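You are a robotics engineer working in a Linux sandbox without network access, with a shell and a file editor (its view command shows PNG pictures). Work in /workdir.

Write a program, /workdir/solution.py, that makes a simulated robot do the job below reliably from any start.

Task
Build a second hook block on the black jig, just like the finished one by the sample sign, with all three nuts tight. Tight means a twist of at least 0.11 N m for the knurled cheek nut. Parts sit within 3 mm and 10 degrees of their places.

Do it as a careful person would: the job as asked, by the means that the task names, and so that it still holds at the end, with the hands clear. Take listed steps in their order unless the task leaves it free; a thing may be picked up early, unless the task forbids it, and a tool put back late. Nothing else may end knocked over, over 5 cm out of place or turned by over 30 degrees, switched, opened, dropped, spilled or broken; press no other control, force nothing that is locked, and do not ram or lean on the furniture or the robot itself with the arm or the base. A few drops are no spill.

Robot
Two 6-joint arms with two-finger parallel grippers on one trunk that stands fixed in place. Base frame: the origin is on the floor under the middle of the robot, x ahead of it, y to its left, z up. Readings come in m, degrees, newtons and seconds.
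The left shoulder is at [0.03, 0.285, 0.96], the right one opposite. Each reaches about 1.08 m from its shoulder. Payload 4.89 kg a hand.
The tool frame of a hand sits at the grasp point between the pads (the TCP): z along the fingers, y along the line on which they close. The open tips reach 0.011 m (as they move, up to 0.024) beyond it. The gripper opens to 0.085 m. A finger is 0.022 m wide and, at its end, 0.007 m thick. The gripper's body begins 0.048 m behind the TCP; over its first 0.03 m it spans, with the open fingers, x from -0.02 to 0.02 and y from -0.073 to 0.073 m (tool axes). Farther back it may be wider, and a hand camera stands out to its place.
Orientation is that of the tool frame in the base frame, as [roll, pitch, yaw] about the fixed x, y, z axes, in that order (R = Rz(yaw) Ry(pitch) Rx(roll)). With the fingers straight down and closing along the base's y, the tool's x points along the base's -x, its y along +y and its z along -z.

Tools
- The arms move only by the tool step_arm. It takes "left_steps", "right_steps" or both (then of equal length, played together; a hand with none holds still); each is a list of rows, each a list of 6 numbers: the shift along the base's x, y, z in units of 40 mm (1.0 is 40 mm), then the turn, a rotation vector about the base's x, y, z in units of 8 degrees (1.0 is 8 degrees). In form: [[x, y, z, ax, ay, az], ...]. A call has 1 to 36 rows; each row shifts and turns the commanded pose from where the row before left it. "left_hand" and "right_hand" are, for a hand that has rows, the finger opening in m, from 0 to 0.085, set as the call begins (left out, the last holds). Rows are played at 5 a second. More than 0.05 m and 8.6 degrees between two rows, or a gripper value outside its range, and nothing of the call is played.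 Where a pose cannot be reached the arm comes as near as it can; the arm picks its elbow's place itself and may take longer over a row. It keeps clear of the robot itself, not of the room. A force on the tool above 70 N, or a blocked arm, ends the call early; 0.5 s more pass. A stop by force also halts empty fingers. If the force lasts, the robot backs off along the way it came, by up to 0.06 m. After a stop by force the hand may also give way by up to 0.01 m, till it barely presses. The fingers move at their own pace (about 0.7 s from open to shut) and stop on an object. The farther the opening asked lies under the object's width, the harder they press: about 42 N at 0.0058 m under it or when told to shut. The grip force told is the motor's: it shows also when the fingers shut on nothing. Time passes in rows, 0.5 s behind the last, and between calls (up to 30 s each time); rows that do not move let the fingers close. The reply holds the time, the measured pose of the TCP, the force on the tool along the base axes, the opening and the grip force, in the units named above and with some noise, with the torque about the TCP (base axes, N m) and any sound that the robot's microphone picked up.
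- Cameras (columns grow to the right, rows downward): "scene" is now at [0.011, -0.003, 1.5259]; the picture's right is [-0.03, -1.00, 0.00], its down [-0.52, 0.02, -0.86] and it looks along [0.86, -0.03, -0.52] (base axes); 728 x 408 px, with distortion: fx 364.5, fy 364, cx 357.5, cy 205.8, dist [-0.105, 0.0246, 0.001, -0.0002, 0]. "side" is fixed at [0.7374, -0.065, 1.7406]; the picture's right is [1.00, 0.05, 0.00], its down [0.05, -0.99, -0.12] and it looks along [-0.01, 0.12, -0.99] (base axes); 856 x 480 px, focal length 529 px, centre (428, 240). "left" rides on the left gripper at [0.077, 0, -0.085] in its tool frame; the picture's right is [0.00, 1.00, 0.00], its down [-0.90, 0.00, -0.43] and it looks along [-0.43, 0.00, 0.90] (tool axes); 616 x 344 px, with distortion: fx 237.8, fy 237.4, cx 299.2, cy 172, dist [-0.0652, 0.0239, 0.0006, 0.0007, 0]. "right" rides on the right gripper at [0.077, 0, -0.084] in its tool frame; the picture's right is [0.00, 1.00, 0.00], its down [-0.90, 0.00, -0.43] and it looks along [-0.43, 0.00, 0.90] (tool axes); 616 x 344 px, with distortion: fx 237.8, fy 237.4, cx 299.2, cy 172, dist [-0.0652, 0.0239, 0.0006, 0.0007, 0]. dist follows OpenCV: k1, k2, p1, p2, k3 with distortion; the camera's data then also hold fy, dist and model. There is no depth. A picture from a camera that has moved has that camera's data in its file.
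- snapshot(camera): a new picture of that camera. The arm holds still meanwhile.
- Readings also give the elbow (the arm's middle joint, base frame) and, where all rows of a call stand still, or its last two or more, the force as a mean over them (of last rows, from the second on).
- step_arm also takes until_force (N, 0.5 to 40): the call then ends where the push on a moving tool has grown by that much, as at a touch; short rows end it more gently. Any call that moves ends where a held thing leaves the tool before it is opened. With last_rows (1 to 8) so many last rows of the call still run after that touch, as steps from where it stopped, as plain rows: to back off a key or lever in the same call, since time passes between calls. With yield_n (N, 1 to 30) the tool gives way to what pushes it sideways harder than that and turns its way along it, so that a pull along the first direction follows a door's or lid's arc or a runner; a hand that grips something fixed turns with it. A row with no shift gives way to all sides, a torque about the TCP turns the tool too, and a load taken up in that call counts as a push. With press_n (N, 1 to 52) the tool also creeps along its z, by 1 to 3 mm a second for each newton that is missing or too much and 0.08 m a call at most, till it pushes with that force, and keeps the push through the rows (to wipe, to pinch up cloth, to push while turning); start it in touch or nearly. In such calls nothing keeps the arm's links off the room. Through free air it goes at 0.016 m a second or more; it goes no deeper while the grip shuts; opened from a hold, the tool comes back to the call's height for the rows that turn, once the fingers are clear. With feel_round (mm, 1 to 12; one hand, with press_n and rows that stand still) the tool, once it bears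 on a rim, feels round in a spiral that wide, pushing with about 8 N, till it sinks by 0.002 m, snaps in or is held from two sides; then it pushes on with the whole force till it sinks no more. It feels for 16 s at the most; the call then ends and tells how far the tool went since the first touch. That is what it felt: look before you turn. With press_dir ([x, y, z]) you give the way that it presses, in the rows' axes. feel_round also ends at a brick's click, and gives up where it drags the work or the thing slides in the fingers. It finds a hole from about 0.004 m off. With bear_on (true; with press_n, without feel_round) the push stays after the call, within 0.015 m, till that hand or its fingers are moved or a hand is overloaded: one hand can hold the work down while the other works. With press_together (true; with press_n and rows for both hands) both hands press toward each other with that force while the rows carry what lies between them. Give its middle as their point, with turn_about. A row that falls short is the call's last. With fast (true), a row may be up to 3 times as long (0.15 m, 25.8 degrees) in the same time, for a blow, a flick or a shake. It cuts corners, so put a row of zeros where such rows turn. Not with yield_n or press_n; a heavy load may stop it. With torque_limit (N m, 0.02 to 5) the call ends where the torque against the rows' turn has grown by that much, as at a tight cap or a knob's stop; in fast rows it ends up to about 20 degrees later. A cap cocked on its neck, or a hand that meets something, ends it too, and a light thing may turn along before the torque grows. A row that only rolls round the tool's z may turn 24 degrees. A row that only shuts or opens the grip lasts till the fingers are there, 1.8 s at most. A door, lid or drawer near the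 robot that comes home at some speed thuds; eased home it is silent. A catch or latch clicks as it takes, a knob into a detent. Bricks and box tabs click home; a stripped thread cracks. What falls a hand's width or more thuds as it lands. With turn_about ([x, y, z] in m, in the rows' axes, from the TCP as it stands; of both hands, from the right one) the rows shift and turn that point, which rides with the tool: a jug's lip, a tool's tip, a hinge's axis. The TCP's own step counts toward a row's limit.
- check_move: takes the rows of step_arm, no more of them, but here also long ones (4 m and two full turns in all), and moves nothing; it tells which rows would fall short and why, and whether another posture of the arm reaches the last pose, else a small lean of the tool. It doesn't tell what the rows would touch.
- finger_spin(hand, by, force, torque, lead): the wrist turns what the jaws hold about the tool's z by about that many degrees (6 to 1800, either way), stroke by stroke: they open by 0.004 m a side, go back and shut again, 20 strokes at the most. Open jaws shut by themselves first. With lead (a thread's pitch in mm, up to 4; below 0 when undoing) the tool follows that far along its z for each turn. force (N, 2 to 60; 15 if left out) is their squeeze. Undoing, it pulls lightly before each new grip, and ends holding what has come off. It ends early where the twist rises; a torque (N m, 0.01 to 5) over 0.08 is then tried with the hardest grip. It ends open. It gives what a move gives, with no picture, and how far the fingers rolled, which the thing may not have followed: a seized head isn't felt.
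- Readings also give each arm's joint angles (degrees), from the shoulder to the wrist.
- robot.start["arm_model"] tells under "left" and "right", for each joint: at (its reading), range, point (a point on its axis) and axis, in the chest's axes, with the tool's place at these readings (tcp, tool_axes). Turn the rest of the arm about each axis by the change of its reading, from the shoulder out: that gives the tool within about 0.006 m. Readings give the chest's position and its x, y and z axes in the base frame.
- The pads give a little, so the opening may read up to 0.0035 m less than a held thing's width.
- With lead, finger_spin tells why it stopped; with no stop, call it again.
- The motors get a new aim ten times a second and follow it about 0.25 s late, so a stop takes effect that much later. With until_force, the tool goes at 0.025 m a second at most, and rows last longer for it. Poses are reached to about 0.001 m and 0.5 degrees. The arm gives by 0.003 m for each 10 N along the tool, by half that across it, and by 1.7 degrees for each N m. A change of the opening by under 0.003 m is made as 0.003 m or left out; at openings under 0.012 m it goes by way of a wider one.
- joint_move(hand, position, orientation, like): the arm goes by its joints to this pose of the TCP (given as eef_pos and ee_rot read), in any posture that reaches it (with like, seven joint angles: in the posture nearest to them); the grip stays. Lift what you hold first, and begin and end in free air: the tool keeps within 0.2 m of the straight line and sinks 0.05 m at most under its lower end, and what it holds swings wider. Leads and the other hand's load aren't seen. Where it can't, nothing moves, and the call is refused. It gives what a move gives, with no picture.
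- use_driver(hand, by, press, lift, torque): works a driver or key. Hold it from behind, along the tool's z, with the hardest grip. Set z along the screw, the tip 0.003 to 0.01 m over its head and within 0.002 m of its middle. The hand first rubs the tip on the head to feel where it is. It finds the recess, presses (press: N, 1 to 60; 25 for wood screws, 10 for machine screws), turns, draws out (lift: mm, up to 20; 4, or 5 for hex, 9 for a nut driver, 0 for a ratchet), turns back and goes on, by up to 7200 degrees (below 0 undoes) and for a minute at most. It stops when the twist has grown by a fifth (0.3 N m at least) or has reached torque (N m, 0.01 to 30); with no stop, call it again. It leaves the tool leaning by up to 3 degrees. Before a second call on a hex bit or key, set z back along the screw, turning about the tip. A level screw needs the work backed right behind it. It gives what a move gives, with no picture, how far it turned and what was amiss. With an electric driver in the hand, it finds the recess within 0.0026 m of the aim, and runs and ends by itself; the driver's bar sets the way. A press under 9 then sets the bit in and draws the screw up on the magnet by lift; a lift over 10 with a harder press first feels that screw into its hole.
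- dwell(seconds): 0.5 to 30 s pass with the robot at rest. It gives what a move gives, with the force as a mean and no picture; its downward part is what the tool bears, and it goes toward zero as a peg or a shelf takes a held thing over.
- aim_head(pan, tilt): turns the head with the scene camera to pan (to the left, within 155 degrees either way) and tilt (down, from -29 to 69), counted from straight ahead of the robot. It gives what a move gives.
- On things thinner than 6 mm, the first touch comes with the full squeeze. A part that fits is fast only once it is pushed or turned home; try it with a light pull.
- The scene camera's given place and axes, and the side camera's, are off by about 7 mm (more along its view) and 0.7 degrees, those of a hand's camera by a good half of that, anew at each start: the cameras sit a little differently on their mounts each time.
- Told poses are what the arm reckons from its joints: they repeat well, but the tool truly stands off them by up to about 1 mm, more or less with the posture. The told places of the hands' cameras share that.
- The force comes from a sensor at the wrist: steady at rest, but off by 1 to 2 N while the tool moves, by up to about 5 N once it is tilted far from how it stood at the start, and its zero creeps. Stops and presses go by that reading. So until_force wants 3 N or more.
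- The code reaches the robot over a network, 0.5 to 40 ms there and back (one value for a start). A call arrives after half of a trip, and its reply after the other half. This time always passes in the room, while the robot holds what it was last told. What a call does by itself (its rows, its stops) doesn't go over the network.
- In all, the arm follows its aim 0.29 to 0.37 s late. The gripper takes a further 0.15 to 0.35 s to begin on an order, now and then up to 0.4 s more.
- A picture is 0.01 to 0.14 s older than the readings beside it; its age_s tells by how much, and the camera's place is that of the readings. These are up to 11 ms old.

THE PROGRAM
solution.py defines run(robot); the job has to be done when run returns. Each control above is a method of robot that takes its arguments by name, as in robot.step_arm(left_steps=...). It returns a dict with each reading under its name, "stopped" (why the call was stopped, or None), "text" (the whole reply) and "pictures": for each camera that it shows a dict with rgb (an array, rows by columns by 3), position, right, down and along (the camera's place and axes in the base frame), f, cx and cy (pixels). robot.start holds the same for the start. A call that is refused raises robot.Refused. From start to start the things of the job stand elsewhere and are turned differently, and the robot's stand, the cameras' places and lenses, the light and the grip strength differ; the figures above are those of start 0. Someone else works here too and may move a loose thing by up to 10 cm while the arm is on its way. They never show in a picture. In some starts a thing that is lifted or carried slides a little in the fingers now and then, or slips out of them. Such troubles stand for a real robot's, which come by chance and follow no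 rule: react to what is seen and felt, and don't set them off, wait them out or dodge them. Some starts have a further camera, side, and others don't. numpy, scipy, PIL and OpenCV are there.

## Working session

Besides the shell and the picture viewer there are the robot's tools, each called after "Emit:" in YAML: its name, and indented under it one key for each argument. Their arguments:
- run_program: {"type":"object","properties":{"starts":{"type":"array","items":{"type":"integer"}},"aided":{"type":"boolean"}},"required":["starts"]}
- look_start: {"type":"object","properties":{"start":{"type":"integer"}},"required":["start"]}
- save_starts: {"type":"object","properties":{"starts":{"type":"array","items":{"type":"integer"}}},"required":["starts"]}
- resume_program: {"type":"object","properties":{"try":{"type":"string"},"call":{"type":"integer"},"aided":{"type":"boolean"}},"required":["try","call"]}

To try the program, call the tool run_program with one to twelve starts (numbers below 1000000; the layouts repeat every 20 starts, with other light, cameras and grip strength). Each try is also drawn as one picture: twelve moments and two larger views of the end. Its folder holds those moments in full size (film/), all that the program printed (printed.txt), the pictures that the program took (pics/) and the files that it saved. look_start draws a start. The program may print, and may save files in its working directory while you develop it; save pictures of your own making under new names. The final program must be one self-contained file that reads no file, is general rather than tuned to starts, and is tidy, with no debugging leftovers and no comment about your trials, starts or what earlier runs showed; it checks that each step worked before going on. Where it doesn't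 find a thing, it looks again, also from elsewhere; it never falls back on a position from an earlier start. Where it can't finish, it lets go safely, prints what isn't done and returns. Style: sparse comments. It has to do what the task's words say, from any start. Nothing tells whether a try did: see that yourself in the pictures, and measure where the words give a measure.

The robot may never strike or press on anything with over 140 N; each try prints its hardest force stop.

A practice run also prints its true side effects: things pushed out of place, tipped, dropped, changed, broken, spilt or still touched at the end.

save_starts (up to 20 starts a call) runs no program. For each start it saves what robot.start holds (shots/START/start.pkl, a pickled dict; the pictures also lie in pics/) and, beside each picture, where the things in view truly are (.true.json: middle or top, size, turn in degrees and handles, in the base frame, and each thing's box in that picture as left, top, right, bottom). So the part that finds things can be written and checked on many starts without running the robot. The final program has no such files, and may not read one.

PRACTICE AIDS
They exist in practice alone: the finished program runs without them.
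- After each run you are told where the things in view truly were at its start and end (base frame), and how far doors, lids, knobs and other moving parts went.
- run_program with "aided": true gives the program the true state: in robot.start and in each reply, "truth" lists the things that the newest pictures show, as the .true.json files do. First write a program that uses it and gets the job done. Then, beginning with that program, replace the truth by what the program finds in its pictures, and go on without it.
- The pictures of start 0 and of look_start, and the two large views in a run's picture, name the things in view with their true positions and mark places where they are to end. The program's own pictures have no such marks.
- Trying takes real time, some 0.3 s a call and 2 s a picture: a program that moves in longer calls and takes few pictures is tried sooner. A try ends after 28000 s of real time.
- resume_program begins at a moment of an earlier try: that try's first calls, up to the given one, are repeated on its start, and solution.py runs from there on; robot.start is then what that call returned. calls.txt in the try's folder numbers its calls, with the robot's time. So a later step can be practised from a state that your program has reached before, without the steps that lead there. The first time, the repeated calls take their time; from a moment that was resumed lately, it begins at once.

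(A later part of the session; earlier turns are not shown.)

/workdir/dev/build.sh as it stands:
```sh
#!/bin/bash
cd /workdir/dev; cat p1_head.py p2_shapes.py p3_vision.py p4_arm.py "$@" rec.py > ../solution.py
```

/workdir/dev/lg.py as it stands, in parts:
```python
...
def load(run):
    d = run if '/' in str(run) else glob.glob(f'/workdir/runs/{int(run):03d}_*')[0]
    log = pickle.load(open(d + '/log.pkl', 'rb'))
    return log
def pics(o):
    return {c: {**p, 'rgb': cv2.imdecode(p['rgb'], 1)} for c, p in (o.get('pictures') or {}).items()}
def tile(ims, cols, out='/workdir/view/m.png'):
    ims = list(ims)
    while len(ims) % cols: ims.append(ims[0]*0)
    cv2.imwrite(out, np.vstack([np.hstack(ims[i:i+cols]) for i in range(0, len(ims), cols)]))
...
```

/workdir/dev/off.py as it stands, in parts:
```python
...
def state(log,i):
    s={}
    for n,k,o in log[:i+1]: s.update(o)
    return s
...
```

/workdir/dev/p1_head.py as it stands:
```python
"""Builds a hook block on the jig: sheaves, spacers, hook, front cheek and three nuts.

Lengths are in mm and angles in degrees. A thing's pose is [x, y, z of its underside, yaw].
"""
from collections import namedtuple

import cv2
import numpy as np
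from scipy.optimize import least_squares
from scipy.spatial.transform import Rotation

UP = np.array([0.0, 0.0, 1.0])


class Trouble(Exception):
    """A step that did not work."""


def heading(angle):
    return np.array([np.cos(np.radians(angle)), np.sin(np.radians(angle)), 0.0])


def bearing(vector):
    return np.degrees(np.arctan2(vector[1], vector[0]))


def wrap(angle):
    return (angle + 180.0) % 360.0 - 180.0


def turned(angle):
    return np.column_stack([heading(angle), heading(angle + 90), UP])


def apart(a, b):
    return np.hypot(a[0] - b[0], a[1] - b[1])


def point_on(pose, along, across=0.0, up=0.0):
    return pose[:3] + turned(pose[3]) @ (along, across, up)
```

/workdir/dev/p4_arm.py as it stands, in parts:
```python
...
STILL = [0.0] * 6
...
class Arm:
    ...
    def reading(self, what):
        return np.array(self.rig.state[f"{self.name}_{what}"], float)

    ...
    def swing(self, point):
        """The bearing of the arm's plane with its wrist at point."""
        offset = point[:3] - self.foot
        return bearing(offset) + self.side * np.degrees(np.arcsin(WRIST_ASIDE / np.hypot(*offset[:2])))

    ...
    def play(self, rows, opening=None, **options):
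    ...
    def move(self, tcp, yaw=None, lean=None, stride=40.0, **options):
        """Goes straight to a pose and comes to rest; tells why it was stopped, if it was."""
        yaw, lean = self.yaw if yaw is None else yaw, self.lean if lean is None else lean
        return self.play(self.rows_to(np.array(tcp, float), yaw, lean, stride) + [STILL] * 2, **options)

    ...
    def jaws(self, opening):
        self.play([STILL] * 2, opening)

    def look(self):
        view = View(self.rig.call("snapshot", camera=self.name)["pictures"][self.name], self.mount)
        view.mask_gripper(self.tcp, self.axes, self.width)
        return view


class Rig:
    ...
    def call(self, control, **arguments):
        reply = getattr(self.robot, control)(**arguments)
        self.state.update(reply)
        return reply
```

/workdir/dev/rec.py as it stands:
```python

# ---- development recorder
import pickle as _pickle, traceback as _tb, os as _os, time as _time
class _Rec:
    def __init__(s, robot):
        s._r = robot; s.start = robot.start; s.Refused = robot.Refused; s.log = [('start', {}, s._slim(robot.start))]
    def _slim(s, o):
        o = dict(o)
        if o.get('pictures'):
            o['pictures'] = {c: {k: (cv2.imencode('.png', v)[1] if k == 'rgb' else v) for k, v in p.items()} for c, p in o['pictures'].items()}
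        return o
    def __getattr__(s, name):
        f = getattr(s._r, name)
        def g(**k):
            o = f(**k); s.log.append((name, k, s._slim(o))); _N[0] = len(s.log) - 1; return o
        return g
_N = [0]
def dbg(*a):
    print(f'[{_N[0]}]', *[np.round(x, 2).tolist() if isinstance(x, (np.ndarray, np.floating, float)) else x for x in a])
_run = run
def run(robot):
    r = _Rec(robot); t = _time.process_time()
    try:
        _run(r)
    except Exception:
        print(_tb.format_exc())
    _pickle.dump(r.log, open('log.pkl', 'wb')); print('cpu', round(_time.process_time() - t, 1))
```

```bash
cd /workdir; sed -i "s|    print(f'\[{_N\[0\]}\]', \*\[np.round(x, 2).tolist() if isinstance(x, (np.ndarray, np.floating, float)) else x for x in a\])|    print(f'[{_N[0]}]', *[np.round(np.float64(x), 2).tolist() if isinstance(x, (np.ndarray, np.floating, float)) else x for x in a], file=open('dbg.txt', 'a'))|" dev/rec.py; grep -n "def dbg" -A1 dev/rec.py
for d in runs/011_*; do echo "== $d"; grep -E "TROUBLE" $d/printed.txt | cut -c1-110; python3 - $d <<'E'
import sys,re,json
L=open(sys.argv[1]+'/printed.txt').read().split('\n')
name='';n=0;out=[]
for l in L:
    if '=== plan' in l: name=l.split('plan ')[1][:6]
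    m=re.search(r'gripped (\S+) top .*held (\[.*?\]) (\S+)',l)
    if m: g=json.loads(m[2]); w=float(m[1]); ga=float(m[3])
    m=re.search(r'\] held (\S+) (\[.*?\]) (\S+) (\S+)',l)
    if m:
        h=json.loads(m[2]); d=[round(a-b,1) for a,b in zip(h,g)]
        if max(map(abs,d))>0.7 or abs(float(m[3]))>1.2 or float(m[4])<0.5: print('  slide?',l[:6],name,d,m[3],m[4],w,m[1])
    if re.search(r'over [-\d.]+ [-\d.]+',l) and 'over 0 0' not in l: print('  probe',name,l[:22])
E
done
```

```text
18:def dbg(*a):
19-    print(f'[{_N[0]}]', *[np.round(np.float64(x), 2).tolist() if isinstance(x, (np.ndarray, np.floating, float)) else x for x in a], file=open('dbg.txt', 'a'))
== runs/011_start13
[182] !!! TROUBLE stopped in row 6 (left hand): the held thing left the tool; the commanded pose is now the me
== runs/011_start18
  slide? [138]  hook 8 [1.1, -1.5, -0.0] -1.62 0.33 18.0 18.0
  slide? [159]  spacer [0.6, -0.2, -0.1] 0.0 0.46 15.5 15.5
  probe nut 10 [208] over 1.1 0 [1.09
== runs/011_start3
  probe teal s [90] over 1.1 0 [-3.69
  slide? [133]  hook 6 [-0.2, -0.8, 0.0] 1.12 0.78 18.0 18.0
  probe hook 6 [140] over 1.1 0 [0.73
  slide? [159]  spacer [-0.4, -0.8, 0.0] 0.0 0.47 15.6 15.6
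== runs/011_start30
  slide? [54] h cream  [1.3, -0.3, 0.0] 0.0 0.35 29.6 29.6
  slide? [99] h spacer [-0.3, 0.0, 0.0] 0.0 0.39 15.6 15.6
  slide? [122]  hook 5 [1.3, -0.1, 0.0] -1.41 0.45 18.0 18.0
== runs/011_start4
  slide? [123]  hook 3 [-0.3, 0.6, 0.0] 2.26 0.46 18.1 18.1
  probe nut 10 [218] over 1.1 0 [0.38
  probe nut 10 [244] over 1.1 0 [1.39
== runs/011_start5
[208] !!! TROUBLE stopped in row 7 (right hand): the held thing left the tool; the commanded pose is now the m
  slide? [100]  spacer [0.2, 0.1, 0.0] 0.0 0.48 16.1 16.1
  slide? [123]  hook 2 [0.7, 0.1, 0.0] -3.02 0.47 18.0 17.6
  slide? [144]  spacer [0.6, 0.3, 0.0] 0.0 0.37 15.6 15.6
  probe nut 10 [232] over 1.1 0 [0.92
== runs/011_start7
[68] !!! TROUBLE gone [846.6, 224.9, 786.5] 64.8 0.2 taken
  slide? [86] h teal s [-0.8, -0.4, 0.0] 0.0 0.65 49.6 49.6
  slide? [130]  hook 4 [1.2, 0.2, 0.0] -0.91 0.42 17.9 17.9
== runs/011_start9
[209] !!! TROUBLE stopped in row 6 (left hand): the held thing left the tool; the commanded pose is now the me
  slide? [125]  hook 7 [-0.1, -0.5, 0.0] -2.3 0.42 18.0 18.0
  probe hook 7 [132] over 1.1 0 [1.13
  probe nut 10 [232] over 1.1 0 [1.18
```

```bash
cd /workdir; cat > /tmp/d.py <<'E'
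import sys,re; sys.path.insert(0,'dev')
from lg import *
ims=[]
for d in sorted(glob.glob('/workdir/runs/011_*')):
    log=load(d); L=open(d+'/printed.txt').read().split('\n'); name=''
    for l in L:
        if '=== plan' in l: name=l.split('plan ')[1]
        m=re.match(r'\[(\d+)\] (gripped|held)',l)
        if m and name.startswith(sys.argv[1]):
            im=list(pics(log[int(m[1])][2]).values())[0]['rgb'][:,:,::-1]
            x0,y0,x1,y1=map(int,sys.argv[2].split(','))
            im=cv2.resize(np.ascontiguousarray(im[y0:y1,x0:x1]),None,fx=float(sys.argv[3]),fy=float(sys.argv[3]),interpolation=cv2.INTER_CUBIC)
            cv2.putText(im,d[-3:]+' '+m[1],(4,14),0,0.5,(0,255,0),1); ims.append(im)
tile(ims,int(sys.argv[4]))
E
python3 /tmp/d.py hook 250,100,350,270 2 8
```

```text
(no output)
```

View /workdir/view/m.png

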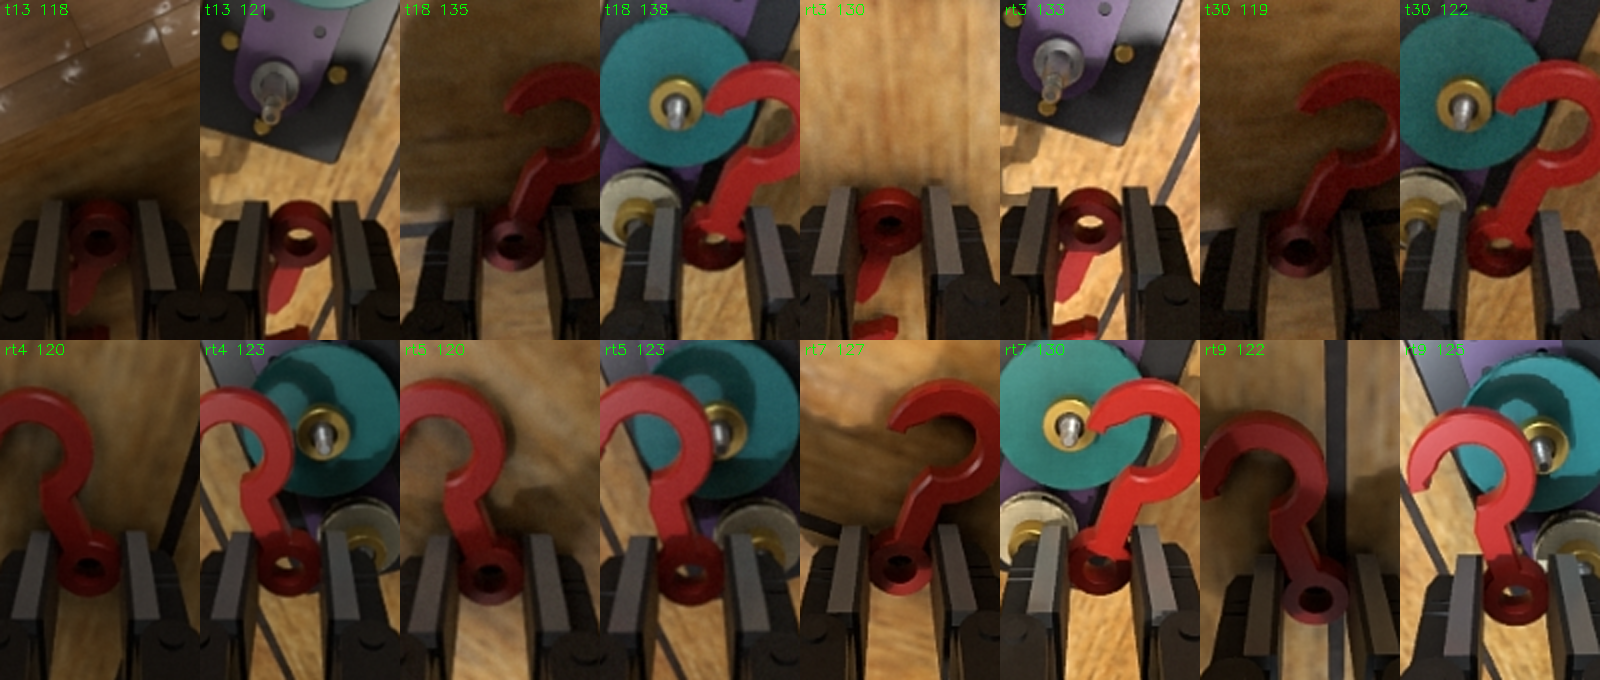

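```bash
cd /workdir; for d in runs/011_*; do python3 - $d <<'E'
import sys,re,json
L=open(sys.argv[1]+'/printed.txt').read().split('\n')
out=sys.argv[1][-7:]
for l in L:
    if '=== plan' in l: out+=' | '+l.split('plan ')[1][:4]
    m=re.search(r'sunk (\S+) (\[.*?\])',l)
    if m: out+=' %s%.1f'%(m[1][0],-json.loads(m[2])[2])
print(out)
E
done; python3 /tmp/d.py cream 250,170,350,270 2 8; cp view/m.png view/a.png;  python3 /tmp/d.py spacer 260,180,340,260 1.25 16; cp view/m.png view/b.png; python3 /tmp/d.py nut 260,180,340,260 1.25 16; python3 -c "
import cv2,numpy as np
cv2.imwrite('view/m.png',np.vstack([cv2.imread('view/%s.png'%n) for n in 'abm']))"
```

```text
start13 | crea T0.0 | teal T1.9 | spac F-0.0 | hook T-0.3 | spac T0.0 | fron T0.5 | nut  | nut  T5.0 | nut  T4.7 | nut  T5.3
start18 | crea F-0.1 | teal T0.3 | spac F0.0 | hook F-0.1 | spac T0.2 | fron T0.4 | nut  T8.4 T5.5 | nut  T4.8 | nut  T5.6
_start3 | crea T-0.2 | teal T16.0 T0.1 | spac F-0.2 | hook T10.3 T2.0 | spac T0.1 | fron T0.6 | nut  T5.7 | nut  T4.5 | nut  T5.0
start30 | crea F-1.7 | teal F-0.2 | spac T0.7 | hook T-0.1 | spac T0.0 | fron T0.5 | nut  T5.6 | nut  T4.6 | nut  T5.8
_start4 | crea T-0.1 | teal T-0.0 | spac T-0.2 | hook T-0.0 | spac T-0.0 | fron T0.5 | nut  T5.4 | nut  T8.7 T4.7 | nut  T8.8 T5.7
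_start5 | crea F-0.2 | teal T1.8 | spac T0.1 | hook F0.0 | spac T-0.0 | fron T0.2 | nut  T5.1 | nut  | nut  T8.7 T4.5 | nut  T5.5
_start7 | crea T-0.2 | teal | teal T-0.1 | spac T1.6 | hook T-0.3 | spac T0.1 | fron T0.3 | nut  T5.3 | nut  T4.7 | nut  T5.5
_start9 | crea F-0.4 | teal T-0.0 | spac T0.8 | hook T16.4 T-0.1 | spac T-0.2 | fron T0.1 | nut  T5.6 | nut  | nut  T8.9 T4.8 | nut  T5.6
```

View /workdir/view/m.png

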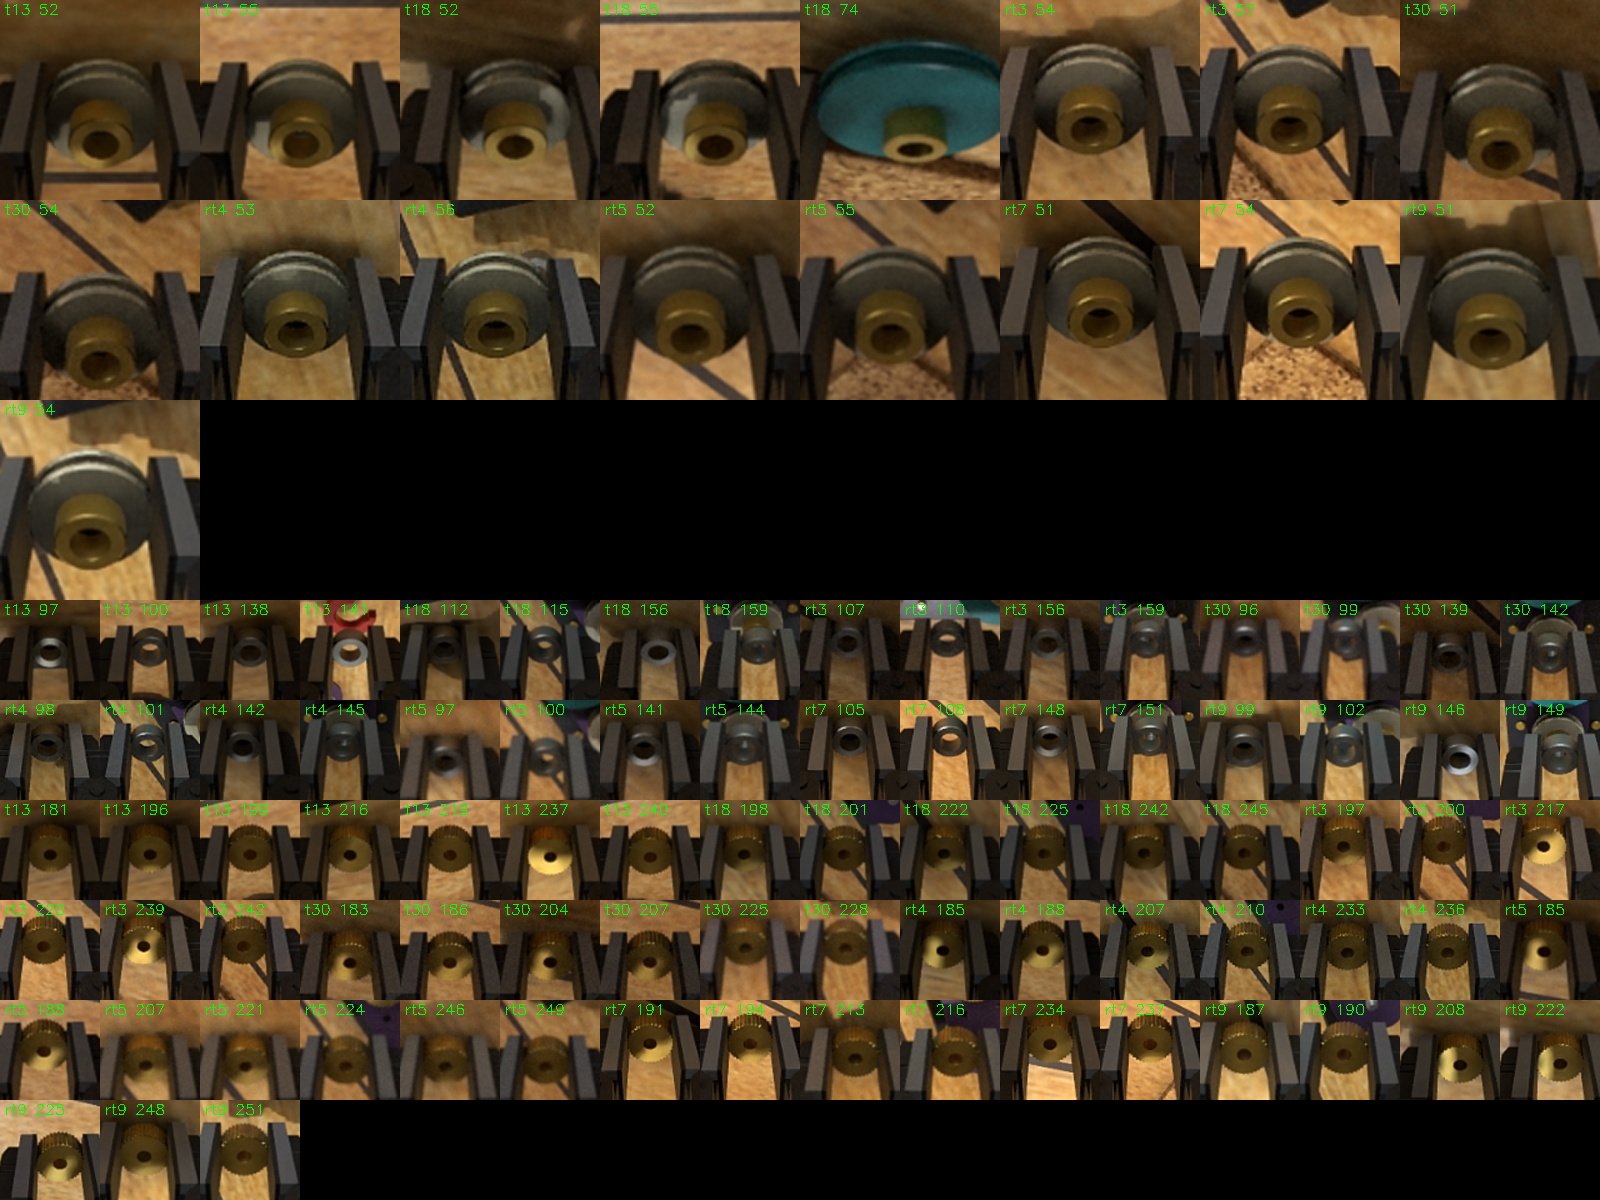

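```bash
cd /workdir; sed -n '/=== plan nut/,$p' runs/011_start3/printed.txt | head -12 | cut -c1-120; sed -n 203,209p runs/011_start3/calls.txt; cat > dev/ex4.py <<'E'
def run(robot):
    rig = Rig(robot); arm = rig.right
    def show(tag):
        dbg(tag, arm.tcp, round(arm.yaw,1), arm.width, arm.reading('grip_force'), arm.reading('wrist_force'), arm.reading('wrist_torque'), (rig.state.get('stopped') or '')[:60], rig.state['time'])
    def roll(a, step=24, **o):
        n=int(abs(a)/step+0.999)
        return arm.play([[0,0,0,0,0,a/n/8]]*n+[STILL]*2, **o)
    show('start')
    arm.jaws(28); show('open')
    mid = arm.swing(arm.tcp)+180
    roll(mid+160-arm.yaw); show('back')
    for k in range(6):
        arm.jaws(17); show('shut')
        s=roll(-320, torque_limit=0.05); show('turned')
        arm.jaws(28)
        roll(mid+160-arm.yaw); arm.play([[0,0,-0.71/40,0,0,0]])
        if s: break
    arm.jaws(14); show('shut')
    for k in range(12):
        s=roll(-30, step=6, torque_limit=0.04); show('slow')
        if s: break
    for k in range(30):
        roll(-2); show('fine')
        if abs(arm.reading('wrist_torque')[2])>0.3: break
    arm.jaws(28); show('open')
    arm.move(arm.tcp+30*UP); arm.look()
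E
dev/build.sh ex4.py
```

```text
[188] === plan nut 10.57 right (np.float64(195.0), 0) 0.0
[190] found nut 0.9700000286102295 [531.28, -143.33, 759.57, 141.0] 0.93 eye [5.41, 1.48, -174.04]
[193] close [-0.9, 0.72, 0.0] 0.64 both [0.04, 0.11, -1.12]
[194] touch True 759.88 759.57
[197] gripped 19.6 top [0.33, 0.1, 25.23] held [-0.28, 0.48, 25.23] 0.0 0.81 z -0.25
[200] held 19.6 [-0.38, 0.54, 25.23] 0.0 0.76
[200] jig 0.6399999856948853 [752.62, -137.3, 775.57, -135.12] 0.75 z [752.4, -137.54, 776.37, -135.15]
[202] over 0 0 [-0.18, -0.42, -12.4] 0.0 [-0.3, 0.3, -0.1]
[204] sunk True [0.5, -0.19, -5.7] [-0.3, -0.1, 1.2]
[208] placed [-1.8, -0.46, 0.0, 0.0] 0.36
[208] === plan nut 10.81 right (np.float64(180.0), 0) 0.0
[210] found nut 0.9399999976158142 [446.58, -258.03, 759.57, 124.0] 0.92 eye [6.05, 2.96, -174.41]
203 318.7 s snapshot
204 321.4 s step_arm
205 321.4 s snapshot
206 322.9 s step_arm
207 324.2 s step_arm
208 324.2 s snapshot
209 326.8 s step_arm
```

Emit:
resume_program:
  try: "011_start3"
  call: 204
  aided: true

```text
start 3: the program ran to its end; ended at 442 s after 64 calls; force stops 0; side effects: none; picture: runs/012_start3/film.png
truly, at the start (base frame, m): small cream sheave middle [0.872, -0.021, 0.772], turned -159.0 degrees; large teal sheave middle [0.944, 0.036, 0.772], turned -136.0 degrees; hook spacer middle [0.849, 0.1, 0.764], turned 176.0 degrees; red hook middle [0.752, 0.084, 0.764], turned 22.0 degrees; hook spacer middle [0.862, 0.044, 0.764], turned -72.0 degrees; front cheek middle [0.755, -0.008, 0.77], turned -130.0 degrees; knurled cheek nut middle [0.532, -0.144, 0.765], turned 141.0 degrees; knurled cheek nut middle [0.569, -0.199, 0.765], turned 138.0 degrees; knurled cheek nut middle [0.447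, -0.258, 0.765], turned 124.0 degrees; sample sign middle [0.615, -0.339, 0.773], turned -135.0 degrees; broken mainspring middle [0.709, -0.325, 0.764], turned -135.0 degrees; finished hook block middle [0.563, -0.293, 0.779], turned -135.0 degrees; kitchen scale tare button middle [0.597, -0.441, 0.779], slid to -0.0 (shut 0.0, open 0.002); kitchen scale middle [0.697, -0.463, 0.769], turned -135.0 degrees; zero button middle [0.817, -0.315, 0.783], slid to -0.0 (shut 0.0, open 0.003); hand tachometer middle [0.834, -0.304, 0.772], turned 33.0 degrees
truly, at the end (base frame, m): small cream sheave middle [0.787, -0.104, 0.788], turned -161.0 degrees; large teal sheave middle [0.754, -0.137, 0.788], turned -107.0 degrees; hook spacer middle [0.716, -0.175, 0.78], turned 145.0 degrees; red hook middle [0.701, -0.189, 0.787], turned -136.0 degrees; hook spacer middle [0.716, -0.175, 0.796], turned -13.0 degrees; front cheek middle [0.753, -0.138, 0.801], turned -136.0 degrees; knurled cheek nut middle [0.754, -0.137, 0.81], turned -75.0 degrees; knurled cheek nut middle [0.569, -0.199, 0.765], turned 138.0 degrees; knurled cheek nut middle [0.447, -0.258, 0.765], turned 124.0 degrees; pinned back cheek middle [0.753, -0.138, 0.793], turned -136.0 degrees; iron assembly jig middle [0.752, -0.138, 0.769], turned -135.0 degrees; cheek rest middle [0.753, -0.011, 0.764], turned -130.0 degrees; zero button middle [0.817, -0.315, 0.783], slid to -0.0 (shut 0.0, open 0.003); hand tachometer middle [0.834, -0.304, 0.772], turned 33.0 degrees; tachometer spindle middle [0.9, -0.261, 0.77], turned to -0.0 degrees (shut 0.0, open 360.0); broken mainspring middle [0.709, -0.325, 0.764], turned -135.0 degrees
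truly, parts that move: kitchen scale tare button slides from 0 (shut) to 2 (open) mm: -0 at the start, -0 to -0 on the way, -0 at the end; zero button slides from 0 (shut) to 3 (open) mm: -0 at the start, -0 to -0 on the way, -0 at the end; tachometer spindle turns from 0 (shut) to 360 (open) degrees: -0 at the start, -0 to -0 on the way, -0 at the end
cpu 0.3
```

```bash
cd /workdir; cat runs/012*/dbg.txt
```

```text
[0] start [754.1, -136.4, 832.4] 195.2 19.6 24.2 [-0.3, -0.1, 1.2] [0.07, -0.05, 0.02] stopped in row 11 (right hand): the force on the tool change 321.4
[1] open [754.0, -136.3, 832.4] 195.2 27.6 0.1 [-0.1, 0.0, 0.2] [0.02, -0.05, 0.01]  322.9
[2] back [753.9, -136.5, 832.3] 352.1 27.6 0.1 [-0.3, 0.4, -0.2] [-0.05, -0.06, -0.01]  325.4
[3] shut [753.9, -136.4, 832.3] 352.1 19.6 19.2 [-0.5, 0.3, 0.0] [-0.05, -0.09, -0.01]  326.8
[4] turned [753.8, -135.8, 831.6] 32.1 19.6 19.3 [-0.2, 0.3, 0.3] [-0.01, -0.04, -0.01]  334.0
[8] shut [754.1, -135.9, 831.2] 351.9 19.6 18.8 [-0.3, 0.2, 0.1] [0.03, 0.01, 0.0]  342.6
[9] turned [754.1, -135.9, 831.8] 31.9 19.6 19.3 [-1.0, 0.6, -0.4] [-0.08, -0.08, 0.0]  348.6
[13] shut [754.3, -136.1, 830.7] 352.1 20.0 18.3 [-0.1, 0.0, -0.3] [0.01, -0.02, -0.02]  357.4
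[14] turned [753.9, -136.0, 830.3] 31.9 20.0 18.3 [0.0, 0.2, -0.3] [0.03, -0.02, -0.02]  364.2
[18] shut [754.2, -135.9, 830.1] 351.8 20.0 18.4 [0.2, 0.3, -0.2] [0.0, 0.0, -0.03]  372.8
[19] turned [754.0, -136.2, 830.0] 289.8 20.0 18.5 [-1.0, 0.9, -0.3] [-0.1, -0.15, -0.02] stopped in row 4 (right hand): the torque grew by the amount 374.2
[23] shut [753.9, -136.3, 828.9] 352.0 19.6 19.5 [-0.2, 0.2, 0.7] [-0.03, -0.03, -0.02]  379.7
[24] slow [753.9, -136.3, 828.8] 321.8 19.6 19.4 [-0.4, 0.5, 0.2] [-0.07, -0.06, 0.0]  382.6
[25] slow [753.8, -136.4, 828.7] 292.0 19.6 19.2 [-0.1, 0.9, 0.2] [-0.09, 0.01, 0.01]  385.4
[26] slow [753.8, -136.4, 828.7] 261.9 19.6 19.1 [-0.1, 0.3, -0.2] [-0.03, 0.01, -0.02]  387.5
[27] slow [753.6, -136.3, 828.8] 232.0 19.6 19.3 [0.0, 0.9, 0.0] [-0.05, 0.0, -0.01]  391.3
[28] slow [753.6, -136.3, 828.9] 202.2 19.6 18.9 [-0.3, 0.1, 0.1] [0.05, -0.02, 0.0]  394.2
[29] slow [753.6, -136.2, 829.1] 172.0 19.6 18.3 [-0.3, 0.7, -0.3] [-0.04, -0.06, -0.03]  396.2
[30] slow [753.7, -136.2, 829.3] 141.8 19.6 18.6 [-0.4, 0.2, 0.1] [0.03, -0.06, -0.03]  399.1
[31] slow [753.8, -136.2, 828.5] 135.1 19.6 19.2 [-0.2, 0.6, 0.0] [-0.04, -0.01, -0.04] stopped in row 3 (right hand): the torque grew by the amount 400.2
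[32] fine [753.8, -136.1, 828.6] 133.2 19.6 19.8 [-0.2, 0.9, -0.1] [-0.04, 0.0, 0.03]  401.5
[33] fine [753.8, -136.2, 828.6] 131.4 19.6 19.2 [-0.5, 0.3, 0.1] [0.02, -0.06, 0.0]  402.7
[34] fine [753.8, -136.2, 828.7] 129.3 19.6 19.5 [-0.3, 0.6, -0.1] [-0.04, -0.04, -0.02]  404.0
[35] fine [753.8, -136.2, 828.7] 127.3 19.6 19.5 [-0.4, 0.5, -0.3] [-0.07, -0.03, -0.02]  405.3
[36] fine [753.9, -136.2, 828.8] 125.1 19.6 19.0 [-0.6, 0.4, 0.1] [-0.04, -0.07, -0.01]  406.6
[37] fine [753.9, -136.2, 828.8] 123.4 19.6 18.8 [-0.4, 0.3, 0.1] [0.01, -0.06, 0.0]  407.8
[38] fine [753.9, -136.2, 828.9] 121.4 19.6 19.3 [-0.7, 0.3, -0.3] [0.01, -0.09, 0.01]  409.1
[39] fine [753.9, -136.2, 829.0] 119.2 19.6 19.4 [-0.5, 0.1, 0.2] [0.03, -0.06, 0.03]  410.4
[40] fine [754.0, -136.1, 828.5] 117.1 19.6 19.0 [-0.4, 0.6, -0.1] [-0.01, -0.07, 0.0]  411.6
[41] fine [754.0, -136.1, 828.6] 115.3 19.6 19.4 [-0.2, 0.3, 0.3] [-0.01, -0.04, 0.0]  412.9
[42] fine [754.0, -136.1, 828.6] 113.2 19.6 19.5 [-0.4, 0.3, 0.1] [0.0, -0.04, -0.01]  414.2
[43] fine [754.0, -136.1, 828.7] 111.1 19.6 19.6 [0.1, 0.5, -0.3] [-0.04, 0.03, 0.0]  415.4
[44] fine [754.1, -136.1, 828.7] 109.3 19.6 19.6 [-0.6, 0.7, 0.3] [-0.07, -0.07, 0.01]  416.7
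[45] fine [754.1, -136.1, 828.8] 107.2 19.6 19.7 [-0.7, 0.4, -0.2] [-0.03, -0.09, -0.01]  418.0
[46] fine [754.1, -136.1, 828.9] 105.2 19.6 19.2 [-0.5, 0.7, 0.2] [0.0, -0.05, 0.01]  419.3
[47] fine [754.1, -136.1, 829.0] 103.4 19.6 19.3 [-0.3, 0.3, -0.3] [-0.01, -0.03, -0.01]  420.5
[48] fine [754.1, -135.9, 828.6] 101.4 19.6 19.2 [-0.4, 0.6, 0.1] [0.0, -0.04, 0.0]  421.8
[49] fine [754.1, -135.9, 828.5] 99.3 19.6 19.2 [-0.2, 0.4, -0.3] [0.03, -0.03, -0.02]  423.1
[50] fine [754.1, -136.0, 828.6] 97.2 19.6 19.2 [0.1, 0.3, -0.1] [0.01, 0.03, 0.0]  424.4
[51] fine [754.1, -136.0, 828.6] 95.5 19.6 19.6 [-0.3, 0.8, 0.1] [-0.08, -0.05, 0.0]  425.6
[52] fine [754.1, -135.9, 829.0] 93.2 19.6 19.4 [-0.6, 0.5, -0.2] [-0.01, -0.04, 0.02]  426.9
[53] fine [754.1, -135.9, 828.9] 91.2 19.6 19.1 [-0.9, 0.7, 0.0] [0.0, -0.09, 0.02]  428.2
[54] fine [754.3, -135.7, 828.6] 89.2 19.6 19.4 [-0.1, 0.5, 0.1] [-0.02, -0.01, -0.01]  429.4
[55] fine [754.3, -135.7, 828.7] 87.2 19.6 19.4 [-0.5, 0.7, -0.3] [-0.02, -0.05, -0.01]  430.7
[56] fine [754.3, -135.7, 828.7] 85.2 19.6 19.3 [-0.2, 0.6, 0.1] [-0.04, 0.0, 0.0]  432.0
[57] fine [754.3, -135.7, 828.7] 83.6 19.6 19.9 [-0.6, 0.8, 0.0] [-0.1, -0.07, 0.01]  433.2
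[58] fine [754.3, -135.7, 828.7] 81.5 19.6 19.4 [-0.3, 0.6, 0.1] [-0.07, -0.05, 0.01]  434.5
[59] fine [754.3, -135.7, 828.8] 79.4 19.6 19.6 [-1.0, 0.1, -0.2] [0.0, -0.12, -0.01]  435.8
[60] fine [754.3, -135.8, 828.8] 77.2 19.6 19.4 [-0.5, 0.2, 0.0] [-0.01, -0.08, 0.01]  437.1
[61] fine [754.3, -135.8, 828.8] 75.1 19.6 18.8 [-0.6, 0.5, 0.3] [-0.04, -0.05, 0.01]  438.3
[62] open [754.3, -135.8, 828.8] 75.1 28.0 0.0 [-0.3, 0.1, -0.4] [0.03, -0.06, -0.01]  440.7
```

```bash
cd /workdir; cat > dev/ex4.py <<'E'
def run(robot):
    rig = Rig(robot); arm = rig.right
    def show(tag):
        dbg(tag, arm.tcp, round(arm.yaw,1), arm.width, arm.reading('grip_force'), arm.reading('wrist_force'), arm.reading('wrist_torque'), (rig.state.get('stopped') or '')[:60], rig.state['time'])
    def roll(a, step=24, **o):
        n=int(abs(a)/step+0.999)
        return arm.play([[0,0,0,0,0,a/n/8]]*n+[STILL]*2, **o)
    arm.jaws(28)
    mid = arm.swing(arm.tcp)+180
    roll(mid+160-arm.yaw)
    for k in range(6):
        arm.jaws(17)
        s=roll(-320); show('turned')
        arm.jaws(28)
        roll(mid+160-arm.yaw); arm.play([[0,0,-0.71/40,0,0,0]])
    arm.jaws(12); show('shut')
    for k in range(6):
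        arm.play([STILL]*6); show('still')
    for k in range(3):
        rig.call('dwell', seconds=1.5); show('dwell')
    roll(-100)
    for k in range(22):
        roll(-10); show('slow')
        if abs(arm.reading('wrist_torque')[2])>0.09: break
    for k in range(12):
        roll(-4); show('fine')
        if abs(arm.reading('wrist_torque')[2])>0.33: break
    arm.jaws(28); show('open')
    arm.move(arm.tcp+30*UP); arm.look()
E
dev/build.sh ex4.py
```

```text
(no output)
```

Emit:
resume_program:
  try: "011_start3"
  call: 204
  aided: true

```text
start 3: the program ran to its end; ended at 465 s after 72 calls; force stops 0; side effects: none; picture: runs/013_start3/film.png
truly, at the start (base frame, m): small cream sheave middle [0.872, -0.021, 0.772], turned -159.0 degrees; large teal sheave middle [0.944, 0.036, 0.772], turned -136.0 degrees; hook spacer middle [0.849, 0.1, 0.764], turned 176.0 degrees; red hook middle [0.752, 0.084, 0.764], turned 22.0 degrees; hook spacer middle [0.862, 0.044, 0.764], turned -72.0 degrees; front cheek middle [0.755, -0.008, 0.77], turned -130.0 degrees; knurled cheek nut middle [0.532, -0.144, 0.765], turned 141.0 degrees; knurled cheek nut middle [0.569, -0.199, 0.765], turned 138.0 degrees; knurled cheek nut middle [0.447, -0.258, 0.765], turned 124.0 degrees; sample sign middle [0.615, -0.339, 0.773], turned -135.0 degrees; broken mainspring middle [0.709, -0.325, 0.764], turned -135.0 degrees; finished hook block middle [0.563, -0.293, 0.779], turned -135.0 degrees; kitchen scale tare button middle [0.597, -0.441, 0.779], slid to -0.0 (shut 0.0, open 0.002); kitchen scale middle [0.697, -0.463, 0.769], turned -135.0 degrees; zero button middle [0.817, -0.315, 0.783], slid to -0.0 (shut 0.0, open 0.003); hand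 tachometer middle [0.834, -0.304, 0.772], turned 33.0 degrees
truly, at the end (base frame, m): small cream sheave middle [0.787, -0.104, 0.788], turned -161.0 degrees; large teal sheave middle [0.754, -0.136, 0.788], turned -107.0 degrees; hook spacer middle [0.716, -0.174, 0.78], turned 145.0 degrees; red hook middle [0.7, -0.189, 0.787], turned -137.0 degrees; hook spacer middle [0.715, -0.174, 0.796], turned -13.0 degrees; front cheek middle [0.753, -0.138, 0.801], turned -136.0 degrees; knurled cheek nut middle [0.754, -0.136, 0.808], turned 141.0 degrees; knurled cheek nut middle [0.569, -0.199, 0.765], turned 138.0 degrees; knurled cheek nut middle [0.447, -0.258, 0.765], turned 124.0 degrees; pinned back cheek middle [0.753, -0.138, 0.793], turned -136.0 degrees; iron assembly jig middle [0.752, -0.138, 0.769], turned -135.0 degrees; cheek rest middle [0.753, -0.011, 0.764], turned -130.0 degrees; tachometer pointer middle [0.855, -0.295, 0.781], turned to 0.0 degrees (shut 0.0, open 270.0); hand tachometer middle [0.834, -0.304, 0.772], turned 33.0 degrees; tachometer spindle middle [0.9, -0.261, 0.77], turned to -0.0 degrees (shut 0.0, open 360.0); broken mainspring middle [0.709, -0.325, 0.764], turned -135.0 degrees
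truly, parts that move: kitchen scale tare button slides from 0 (shut) to 2 (open) mm: -0 at the start, -0 to -0 on the way, -0 at the end; zero button slides from 0 (shut) to 3 (open) mm: -0 at the start, -0 to -0 on the way, -0 at the end; tachometer pointer turns from 0 (shut) to 270 (open) degrees: 0 at the start, 0 to 0 on the way, 0 at the end; tachometer spindle turns from 0 (shut) to 360 (open) degrees: -0 at the start, -0 to -0 on the way, -0 at the end
cpu 0.3
```

```bash
cd /workdir; cat runs/013*/dbg.txt
```

```text
[4] turned [753.8, -135.8, 831.6] 32.0 19.6 19.3 [-0.6, 0.3, 0.1] [0.02, -0.08, 0.01]  331.6
[9] turned [754.0, -135.9, 831.0] 31.9 19.6 18.3 [-0.4, 0.0, -0.4] [0.02, -0.07, -0.02]  345.0
[14] turned [753.8, -136.0, 830.3] 32.0 20.0 18.4 [-0.2, 0.3, 0.0] [-0.01, -0.04, -0.02]  358.6
[19] turned [753.9, -136.0, 830.6] 31.8 20.0 18.4 [-0.2, -0.2, -0.2] [0.04, -0.07, 0.01]  372.0
[24] turned [754.0, -136.0, 829.8] 32.0 19.6 18.5 [0.0, 0.4, -0.4] [-0.02, -0.02, -0.03]  385.4
[29] turned [754.2, -136.0, 829.1] 31.8 19.6 19.0 [-0.2, 0.2, -0.3] [0.03, -0.04, -0.03]  399.0
[33] shut [754.5, -135.9, 827.8] 352.0 20.0 24.8 [0.0, 0.5, -0.2] [-0.06, -0.01, -0.02]  408.3
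[34] still [754.5, -135.9, 827.8] 352.0 20.0 24.8 [0.0, 0.2, 0.1] [-0.01, -0.02, -0.01]  410.1
[35] still [754.5, -135.9, 827.8] 352.0 20.0 24.5 [-0.4, 0.7, 0.1] [-0.1, -0.07, -0.03]  412.0
[36] still [754.5, -135.9, 827.8] 352.0 20.0 25.1 [-0.2, 0.6, 0.2] [-0.06, -0.04, -0.03]  413.9
[37] still [754.5, -135.9, 827.8] 352.0 20.0 25.0 [-0.2, 0.3, 0.4] [-0.04, -0.04, -0.02]  415.8
[38] still [754.5, -135.9, 827.8] 352.0 20.0 25.3 [0.2, 0.3, 0.4] [-0.02, 0.01, -0.02]  417.6
[39] still [754.5, -135.9, 827.8] 352.0 20.0 24.8 [-0.2, 0.1, 0.0] [-0.01, -0.04, -0.03]  419.5
[40] dwell [754.5, -135.9, 827.8] 352.0 20.0 24.9 [0.1, 0.4, -0.1] [-0.06, 0.0, -0.03]  421.5
[41] dwell [754.5, -136.0, 827.8] 352.0 20.0 24.8 [0.0, 0.2, 0.2] [-0.02, -0.01, -0.03]  423.5
[42] dwell [754.5, -136.0, 827.8] 352.0 20.0 25.1 [0.0, 0.2, 0.3] [-0.01, 0.0, -0.02]  425.5
[44] slow [754.0, -136.3, 827.6] 242.0 20.0 25.1 [-1.0, 0.5, 0.2] [-0.01, -0.09, 0.0]  429.8
[45] slow [753.7, -136.3, 827.6] 232.1 20.0 25.0 [-0.4, 0.8, -0.1] [-0.07, 0.05, 0.01]  431.0
[46] slow [754.0, -136.4, 827.8] 221.8 20.0 24.5 [-0.4, 0.5, 0.2] [-0.03, 0.01, -0.01]  432.3
[47] slow [753.9, -136.4, 827.8] 211.9 20.0 24.7 [-0.7, 0.6, 0.2] [-0.04, -0.02, -0.01]  433.6
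[48] slow [753.9, -136.3, 827.9] 201.8 20.0 24.8 [-0.1, 0.3, -0.4] [0.0, 0.01, -0.01]  434.8
[49] slow [753.9, -136.2, 828.0] 192.0 20.0 25.1 [-0.7, 0.6, -0.1] [0.01, -0.06, -0.02]  436.1
[50] slow [753.9, -136.1, 828.1] 181.9 20.0 24.6 [-0.7, 0.7, 0.1] [0.0, -0.07, -0.01]  437.4
[51] slow [753.9, -136.1, 828.1] 172.0 20.0 24.6 [-0.2, 0.6, -0.2] [-0.02, 0.01, -0.01]  438.7
[52] slow [753.9, -136.1, 828.4] 162.2 20.0 24.4 [-0.6, 0.8, -0.3] [-0.04, -0.08, 0.01]  439.9
[53] slow [753.9, -136.0, 828.5] 152.0 20.0 24.9 [-0.8, 0.7, 0.1] [-0.02, -0.09, -0.01]  441.2
[54] slow [753.8, -135.9, 828.6] 142.0 20.0 24.9 [-0.8, 0.6, -0.1] [0.0, -0.06, -0.01]  442.5
[55] slow [754.4, -135.8, 828.0] 132.0 19.6 24.9 [0.1, 0.7, 0.0] [-0.05, -0.06, 0.02]  443.7
[56] slow [754.5, -135.6, 828.0] 122.3 19.6 24.5 [-0.2, 0.6, -0.4] [-0.03, -0.06, 0.06]  445.0
[57] slow [754.4, -135.6, 828.2] 112.1 19.6 25.2 [-0.5, 0.4, -0.3] [-0.05, 0.05, 0.11]  446.3
[58] fine [754.4, -135.7, 828.2] 108.1 19.6 24.4 [-0.3, 0.4, -0.4] [-0.07, -0.05, 0.13]  447.6
[59] fine [754.5, -135.6, 828.2] 104.3 19.6 25.5 [-0.5, 0.4, 0.2] [-0.01, -0.08, 0.12]  448.8
[60] fine [754.5, -135.7, 828.3] 100.2 20.0 25.0 [-0.6, 0.3, -0.2] [-0.03, -0.07, 0.13]  450.1
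[61] fine [754.5, -135.6, 828.5] 96.2 20.0 24.4 [-0.1, 0.5, -0.5] [-0.03, -0.03, 0.12]  451.4
[62] fine [754.5, -135.8, 828.7] 92.2 20.0 24.8 [-0.5, 0.4, -0.5] [-0.05, -0.05, 0.07]  452.6
[63] fine [754.5, -135.7, 828.3] 88.3 19.6 25.0 [-0.4, 0.8, 0.0] [-0.04, 0.01, 0.08]  453.9
[64] fine [754.5, -135.7, 828.4] 84.3 19.6 25.0 [-0.5, 0.5, -0.1] [-0.07, -0.06, 0.16]  455.2
[65] fine [754.5, -135.7, 828.5] 80.2 20.0 25.0 [-0.2, 0.7, -0.4] [-0.05, -0.03, 0.16]  456.4
[66] fine [754.5, -135.7, 828.6] 76.4 20.0 25.3 [-0.7, 1.0, -0.1] [-0.12, -0.09, 0.13]  457.7
[67] fine [754.5, -135.7, 828.6] 72.1 20.0 24.4 [-0.3, 1.2, 0.0] [-0.11, -0.04, 0.09]  459.9
[68] fine [754.2, -135.6, 828.5] 68.1 20.0 25.0 [-1.3, 0.5, -0.3] [-0.03, -0.03, 0.06]  461.2
[69] fine [754.2, -135.6, 828.5] 63.9 19.6 24.5 [-0.7, 0.5, -0.5] [-0.03, -0.05, 0.06]  462.4
[70] open [754.2, -135.6, 828.4] 63.9 28.0 0.1 [-0.5, 0.2, -0.3] [-0.01, -0.08, -0.01]  463.9
```

```bash
cd /workdir; cat > /tmp/e.py <<'E'
import sys,re; sys.path.insert(0,'dev')
from lg import *
for d in sorted(glob.glob('/workdir/runs/01[01]_*')):
    log=load(d); out=[]
    for n,k,o in log:
        for a in ('left','right'):
            if k.get(a+'_hand',1)<0.043 and o[a+'_grip_force']>5: out.append('%s%.0f:%.0f'%(a[0],1000*o[a+'_width'],o[a+'_grip_force']))
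    print(d[-8:],*out)
log=load(10)
for n,k,o in log:
    if n=='finger_spin' and o['stopped']: print(o['text'][-420:]); break
E
python3 /tmp/e.py; cat > dev/ex4.py <<'E'
def run(robot):
    rig = Rig(robot); arm = rig.right
    def show(tag):
        dbg(tag, arm.tcp, round(arm.yaw,1), arm.width, arm.reading('grip_force'), arm.reading('wrist_force'), arm.reading('wrist_torque')[2], (rig.state.get('stopped') or '')[:80], rig.state['time'])
    def roll(a, step=24, **o):
        n=int(abs(a)/step+0.999)
        return arm.play([[0,0,0,0,0,a/n/8]]*n+[STILL]*2, **o)
    def nut():
        arm.look(); dbg([(t['name'],t['centre'],t['yaw']) for t in rig.state['truth'] if t['name'] in ('knurled cheek nut','iron assembly jig','front cheek') and t['centre'][0]>0.7])
    roll(130); show('open'); nut()
    arm.jaws(0); arm.play([STILL]*3); show('shut 0')
    for k in range(8):
        roll(-4); show('fine')
    nut()
    arm.jaws(28); show('open')
    r=rig.call('finger_spin', hand='right', by=90, lead=0.8, torque=0.3, force=60); show('spin'); dbg(r['text'][-300:]); nut()
    r=rig.call('finger_spin', hand='right', by=90, lead=0.8, torque=0.14, force=60); show('spin'); dbg(r['text'][-300:]); nut()
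E
dev/build.sh ex4.py
```

```text
0_start2 l30:21 l50:22 l16:17 l18:19 l16:15 r35:21 l20:21 l20:22 r20:22
_start13 l30:19 l50:18 l16:23 l18:22 l16:21 l35:24 l20:24 l20:23 l20:24 l20:25
_start18 l30:19 l50:20 r50:19 r16:15 l18:15 l16:13 r35:20 r20:20 r20:20 r20:20
1_start3 r30:24 l50:24 l16:19 r18:21 l16:17 r35:24 r20:24 r20:25 r20:25
_start30 l30:31 l50:35 r16:25 l18:31 l16:28 r35:39 l20:40 l20:40 r20:40
1_start4 r30:39 l50:39 r16:25 l18:33 l16:27 r35:39 l20:40 r20:40 r20:40
1_start5 l30:42 l50:34 r16:31 l18:34 l16:30 r35:42 l20:43 r20:42 r20:43 r20:43
1_start7 l30:24 l50:21 l16:27 l18:31 l16:24 r35:27 l20:28 r20:27 l20:27
1_start9 r30:27 l50:28 r16:22 l18:21 l16:19 r35:28 r20:28 l20:28 l20:28 r20:28
18]
right_wrist_torque: [0.12, -0.08, 0.02]
right_width: 0.0432
right_grip_force: 0.0
right_joint angles: [-14.6, -18.0, 0.0, 123.1, 105.2, 90.2, -14.9]
right_elbow: [-0.065, -0.3799, 1.3641]
chest position: [-0.0001, -0.0002, 0.9601]
chest axes: [[1.0, 0.0, 0.0], [0.0, 1.0, 0.0], [0.0, 0.0, 1.0]]
head pan, tilt: [5.8, 45.9]
fingers rolled: 202.0
strokes: 4
stopped: the twist at the wrist rose to the torque asked for
```

Emit:
resume_program:
  try: "013_start3"
  call: 274
  aided: true

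```text
start 3: the program ran to its end; ended at 505 s after 18 calls; force stops 0; side effects: none; picture: runs/014_start3/film.png
truly, at the start (base frame, m): small cream sheave middle [0.872, -0.021, 0.772], turned -159.0 degrees; large teal sheave middle [0.944, 0.036, 0.772], turned -136.0 degrees; hook spacer middle [0.849, 0.1, 0.764], turned 176.0 degrees; red hook middle [0.752, 0.084, 0.764], turned 22.0 degrees; hook spacer middle [0.862, 0.044, 0.764], turned -72.0 degrees; front cheek middle [0.755, -0.008, 0.77], turned -130.0 degrees; knurled cheek nut middle [0.532, -0.144, 0.765], turned 141.0 degrees; knurled cheek nut middle [0.569, -0.199, 0.765], turned 138.0 degrees; knurled cheek nut middle [0.447, -0.258, 0.765], turned 124.0 degrees; sample sign middle [0.615, -0.339, 0.773], turned -135.0 degrees; broken mainspring middle [0.709, -0.325, 0.764], turned -135.0 degrees; finished hook block middle [0.563, -0.293, 0.779], turned -135.0 degrees; kitchen scale tare button middle [0.597, -0.441, 0.779], slid to -0.0 (shut 0.0, open 0.002); kitchen scale middle [0.697, -0.463, 0.769], turned -135.0 degrees; zero button middle [0.817, -0.315, 0.783], slid to -0.0 (shut 0.0, open 0.003); hand tachometer middle [0.834, -0.304, 0.772], turned 33.0 degrees
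truly, at the end (base frame, m): small cream sheave middle [0.787, -0.104, 0.788], turned -159.0 degrees; large teal sheave middle [0.754, -0.136, 0.788], turned -105.0 degrees; hook spacer middle [0.717, -0.175, 0.78], turned 146.0 degrees; red hook middle [0.702, -0.19, 0.787], turned -137.0 degrees; hook spacer middle [0.717, -0.175, 0.796], turned -13.0 degrees; front cheek middle [0.753, -0.138, 0.801], turned -134.0 degrees; knurled cheek nut middle [0.754, -0.137, 0.808], turned 143.0 degrees; knurled cheek nut middle [0.569, -0.199, 0.765], turned 138.0 degrees; knurled cheek nut middle [0.447, -0.258, 0.765], turned 124.0 degrees; pinned back cheek middle [0.753, -0.138, 0.793], turned -134.0 degrees; iron assembly jig middle [0.752, -0.138, 0.769], turned -135.0 degrees; cheek rest middle [0.753, -0.011, 0.764], turned -130.0 degrees; hand tachometer middle [0.834, -0.304, 0.772], turned 33.0 degrees; tachometer pointer middle [0.855, -0.295, 0.781], turned to 0.0 degrees (shut 0.0, open 270.0); zero button middle [0.817, -0.315, 0.783], slid to -0.0 (shut 0.0, open 0.003); tachometer spindle middle [0.9, -0.261, 0.77], turned to -0.0 degrees (shut 0.0, open 360.0)
truly, parts that move: kitchen scale tare button slides from 0 (shut) to 2 (open) mm: -0 at the start, -0 to -0 on the way, -0 at the end; zero button slides from 0 (shut) to 3 (open) mm: -0 at the start, -0 to -0 on the way, -0 at the end; tachometer pointer turns from 0 (shut) to 270 (open) degrees: 0 at the start, 0 to 0 on the way, 0 at the end; tachometer spindle turns from 0 (shut) to 360 (open) degrees: -0 at the start, -0 to -0 on the way, -0 at the end
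cpu 0.2
```

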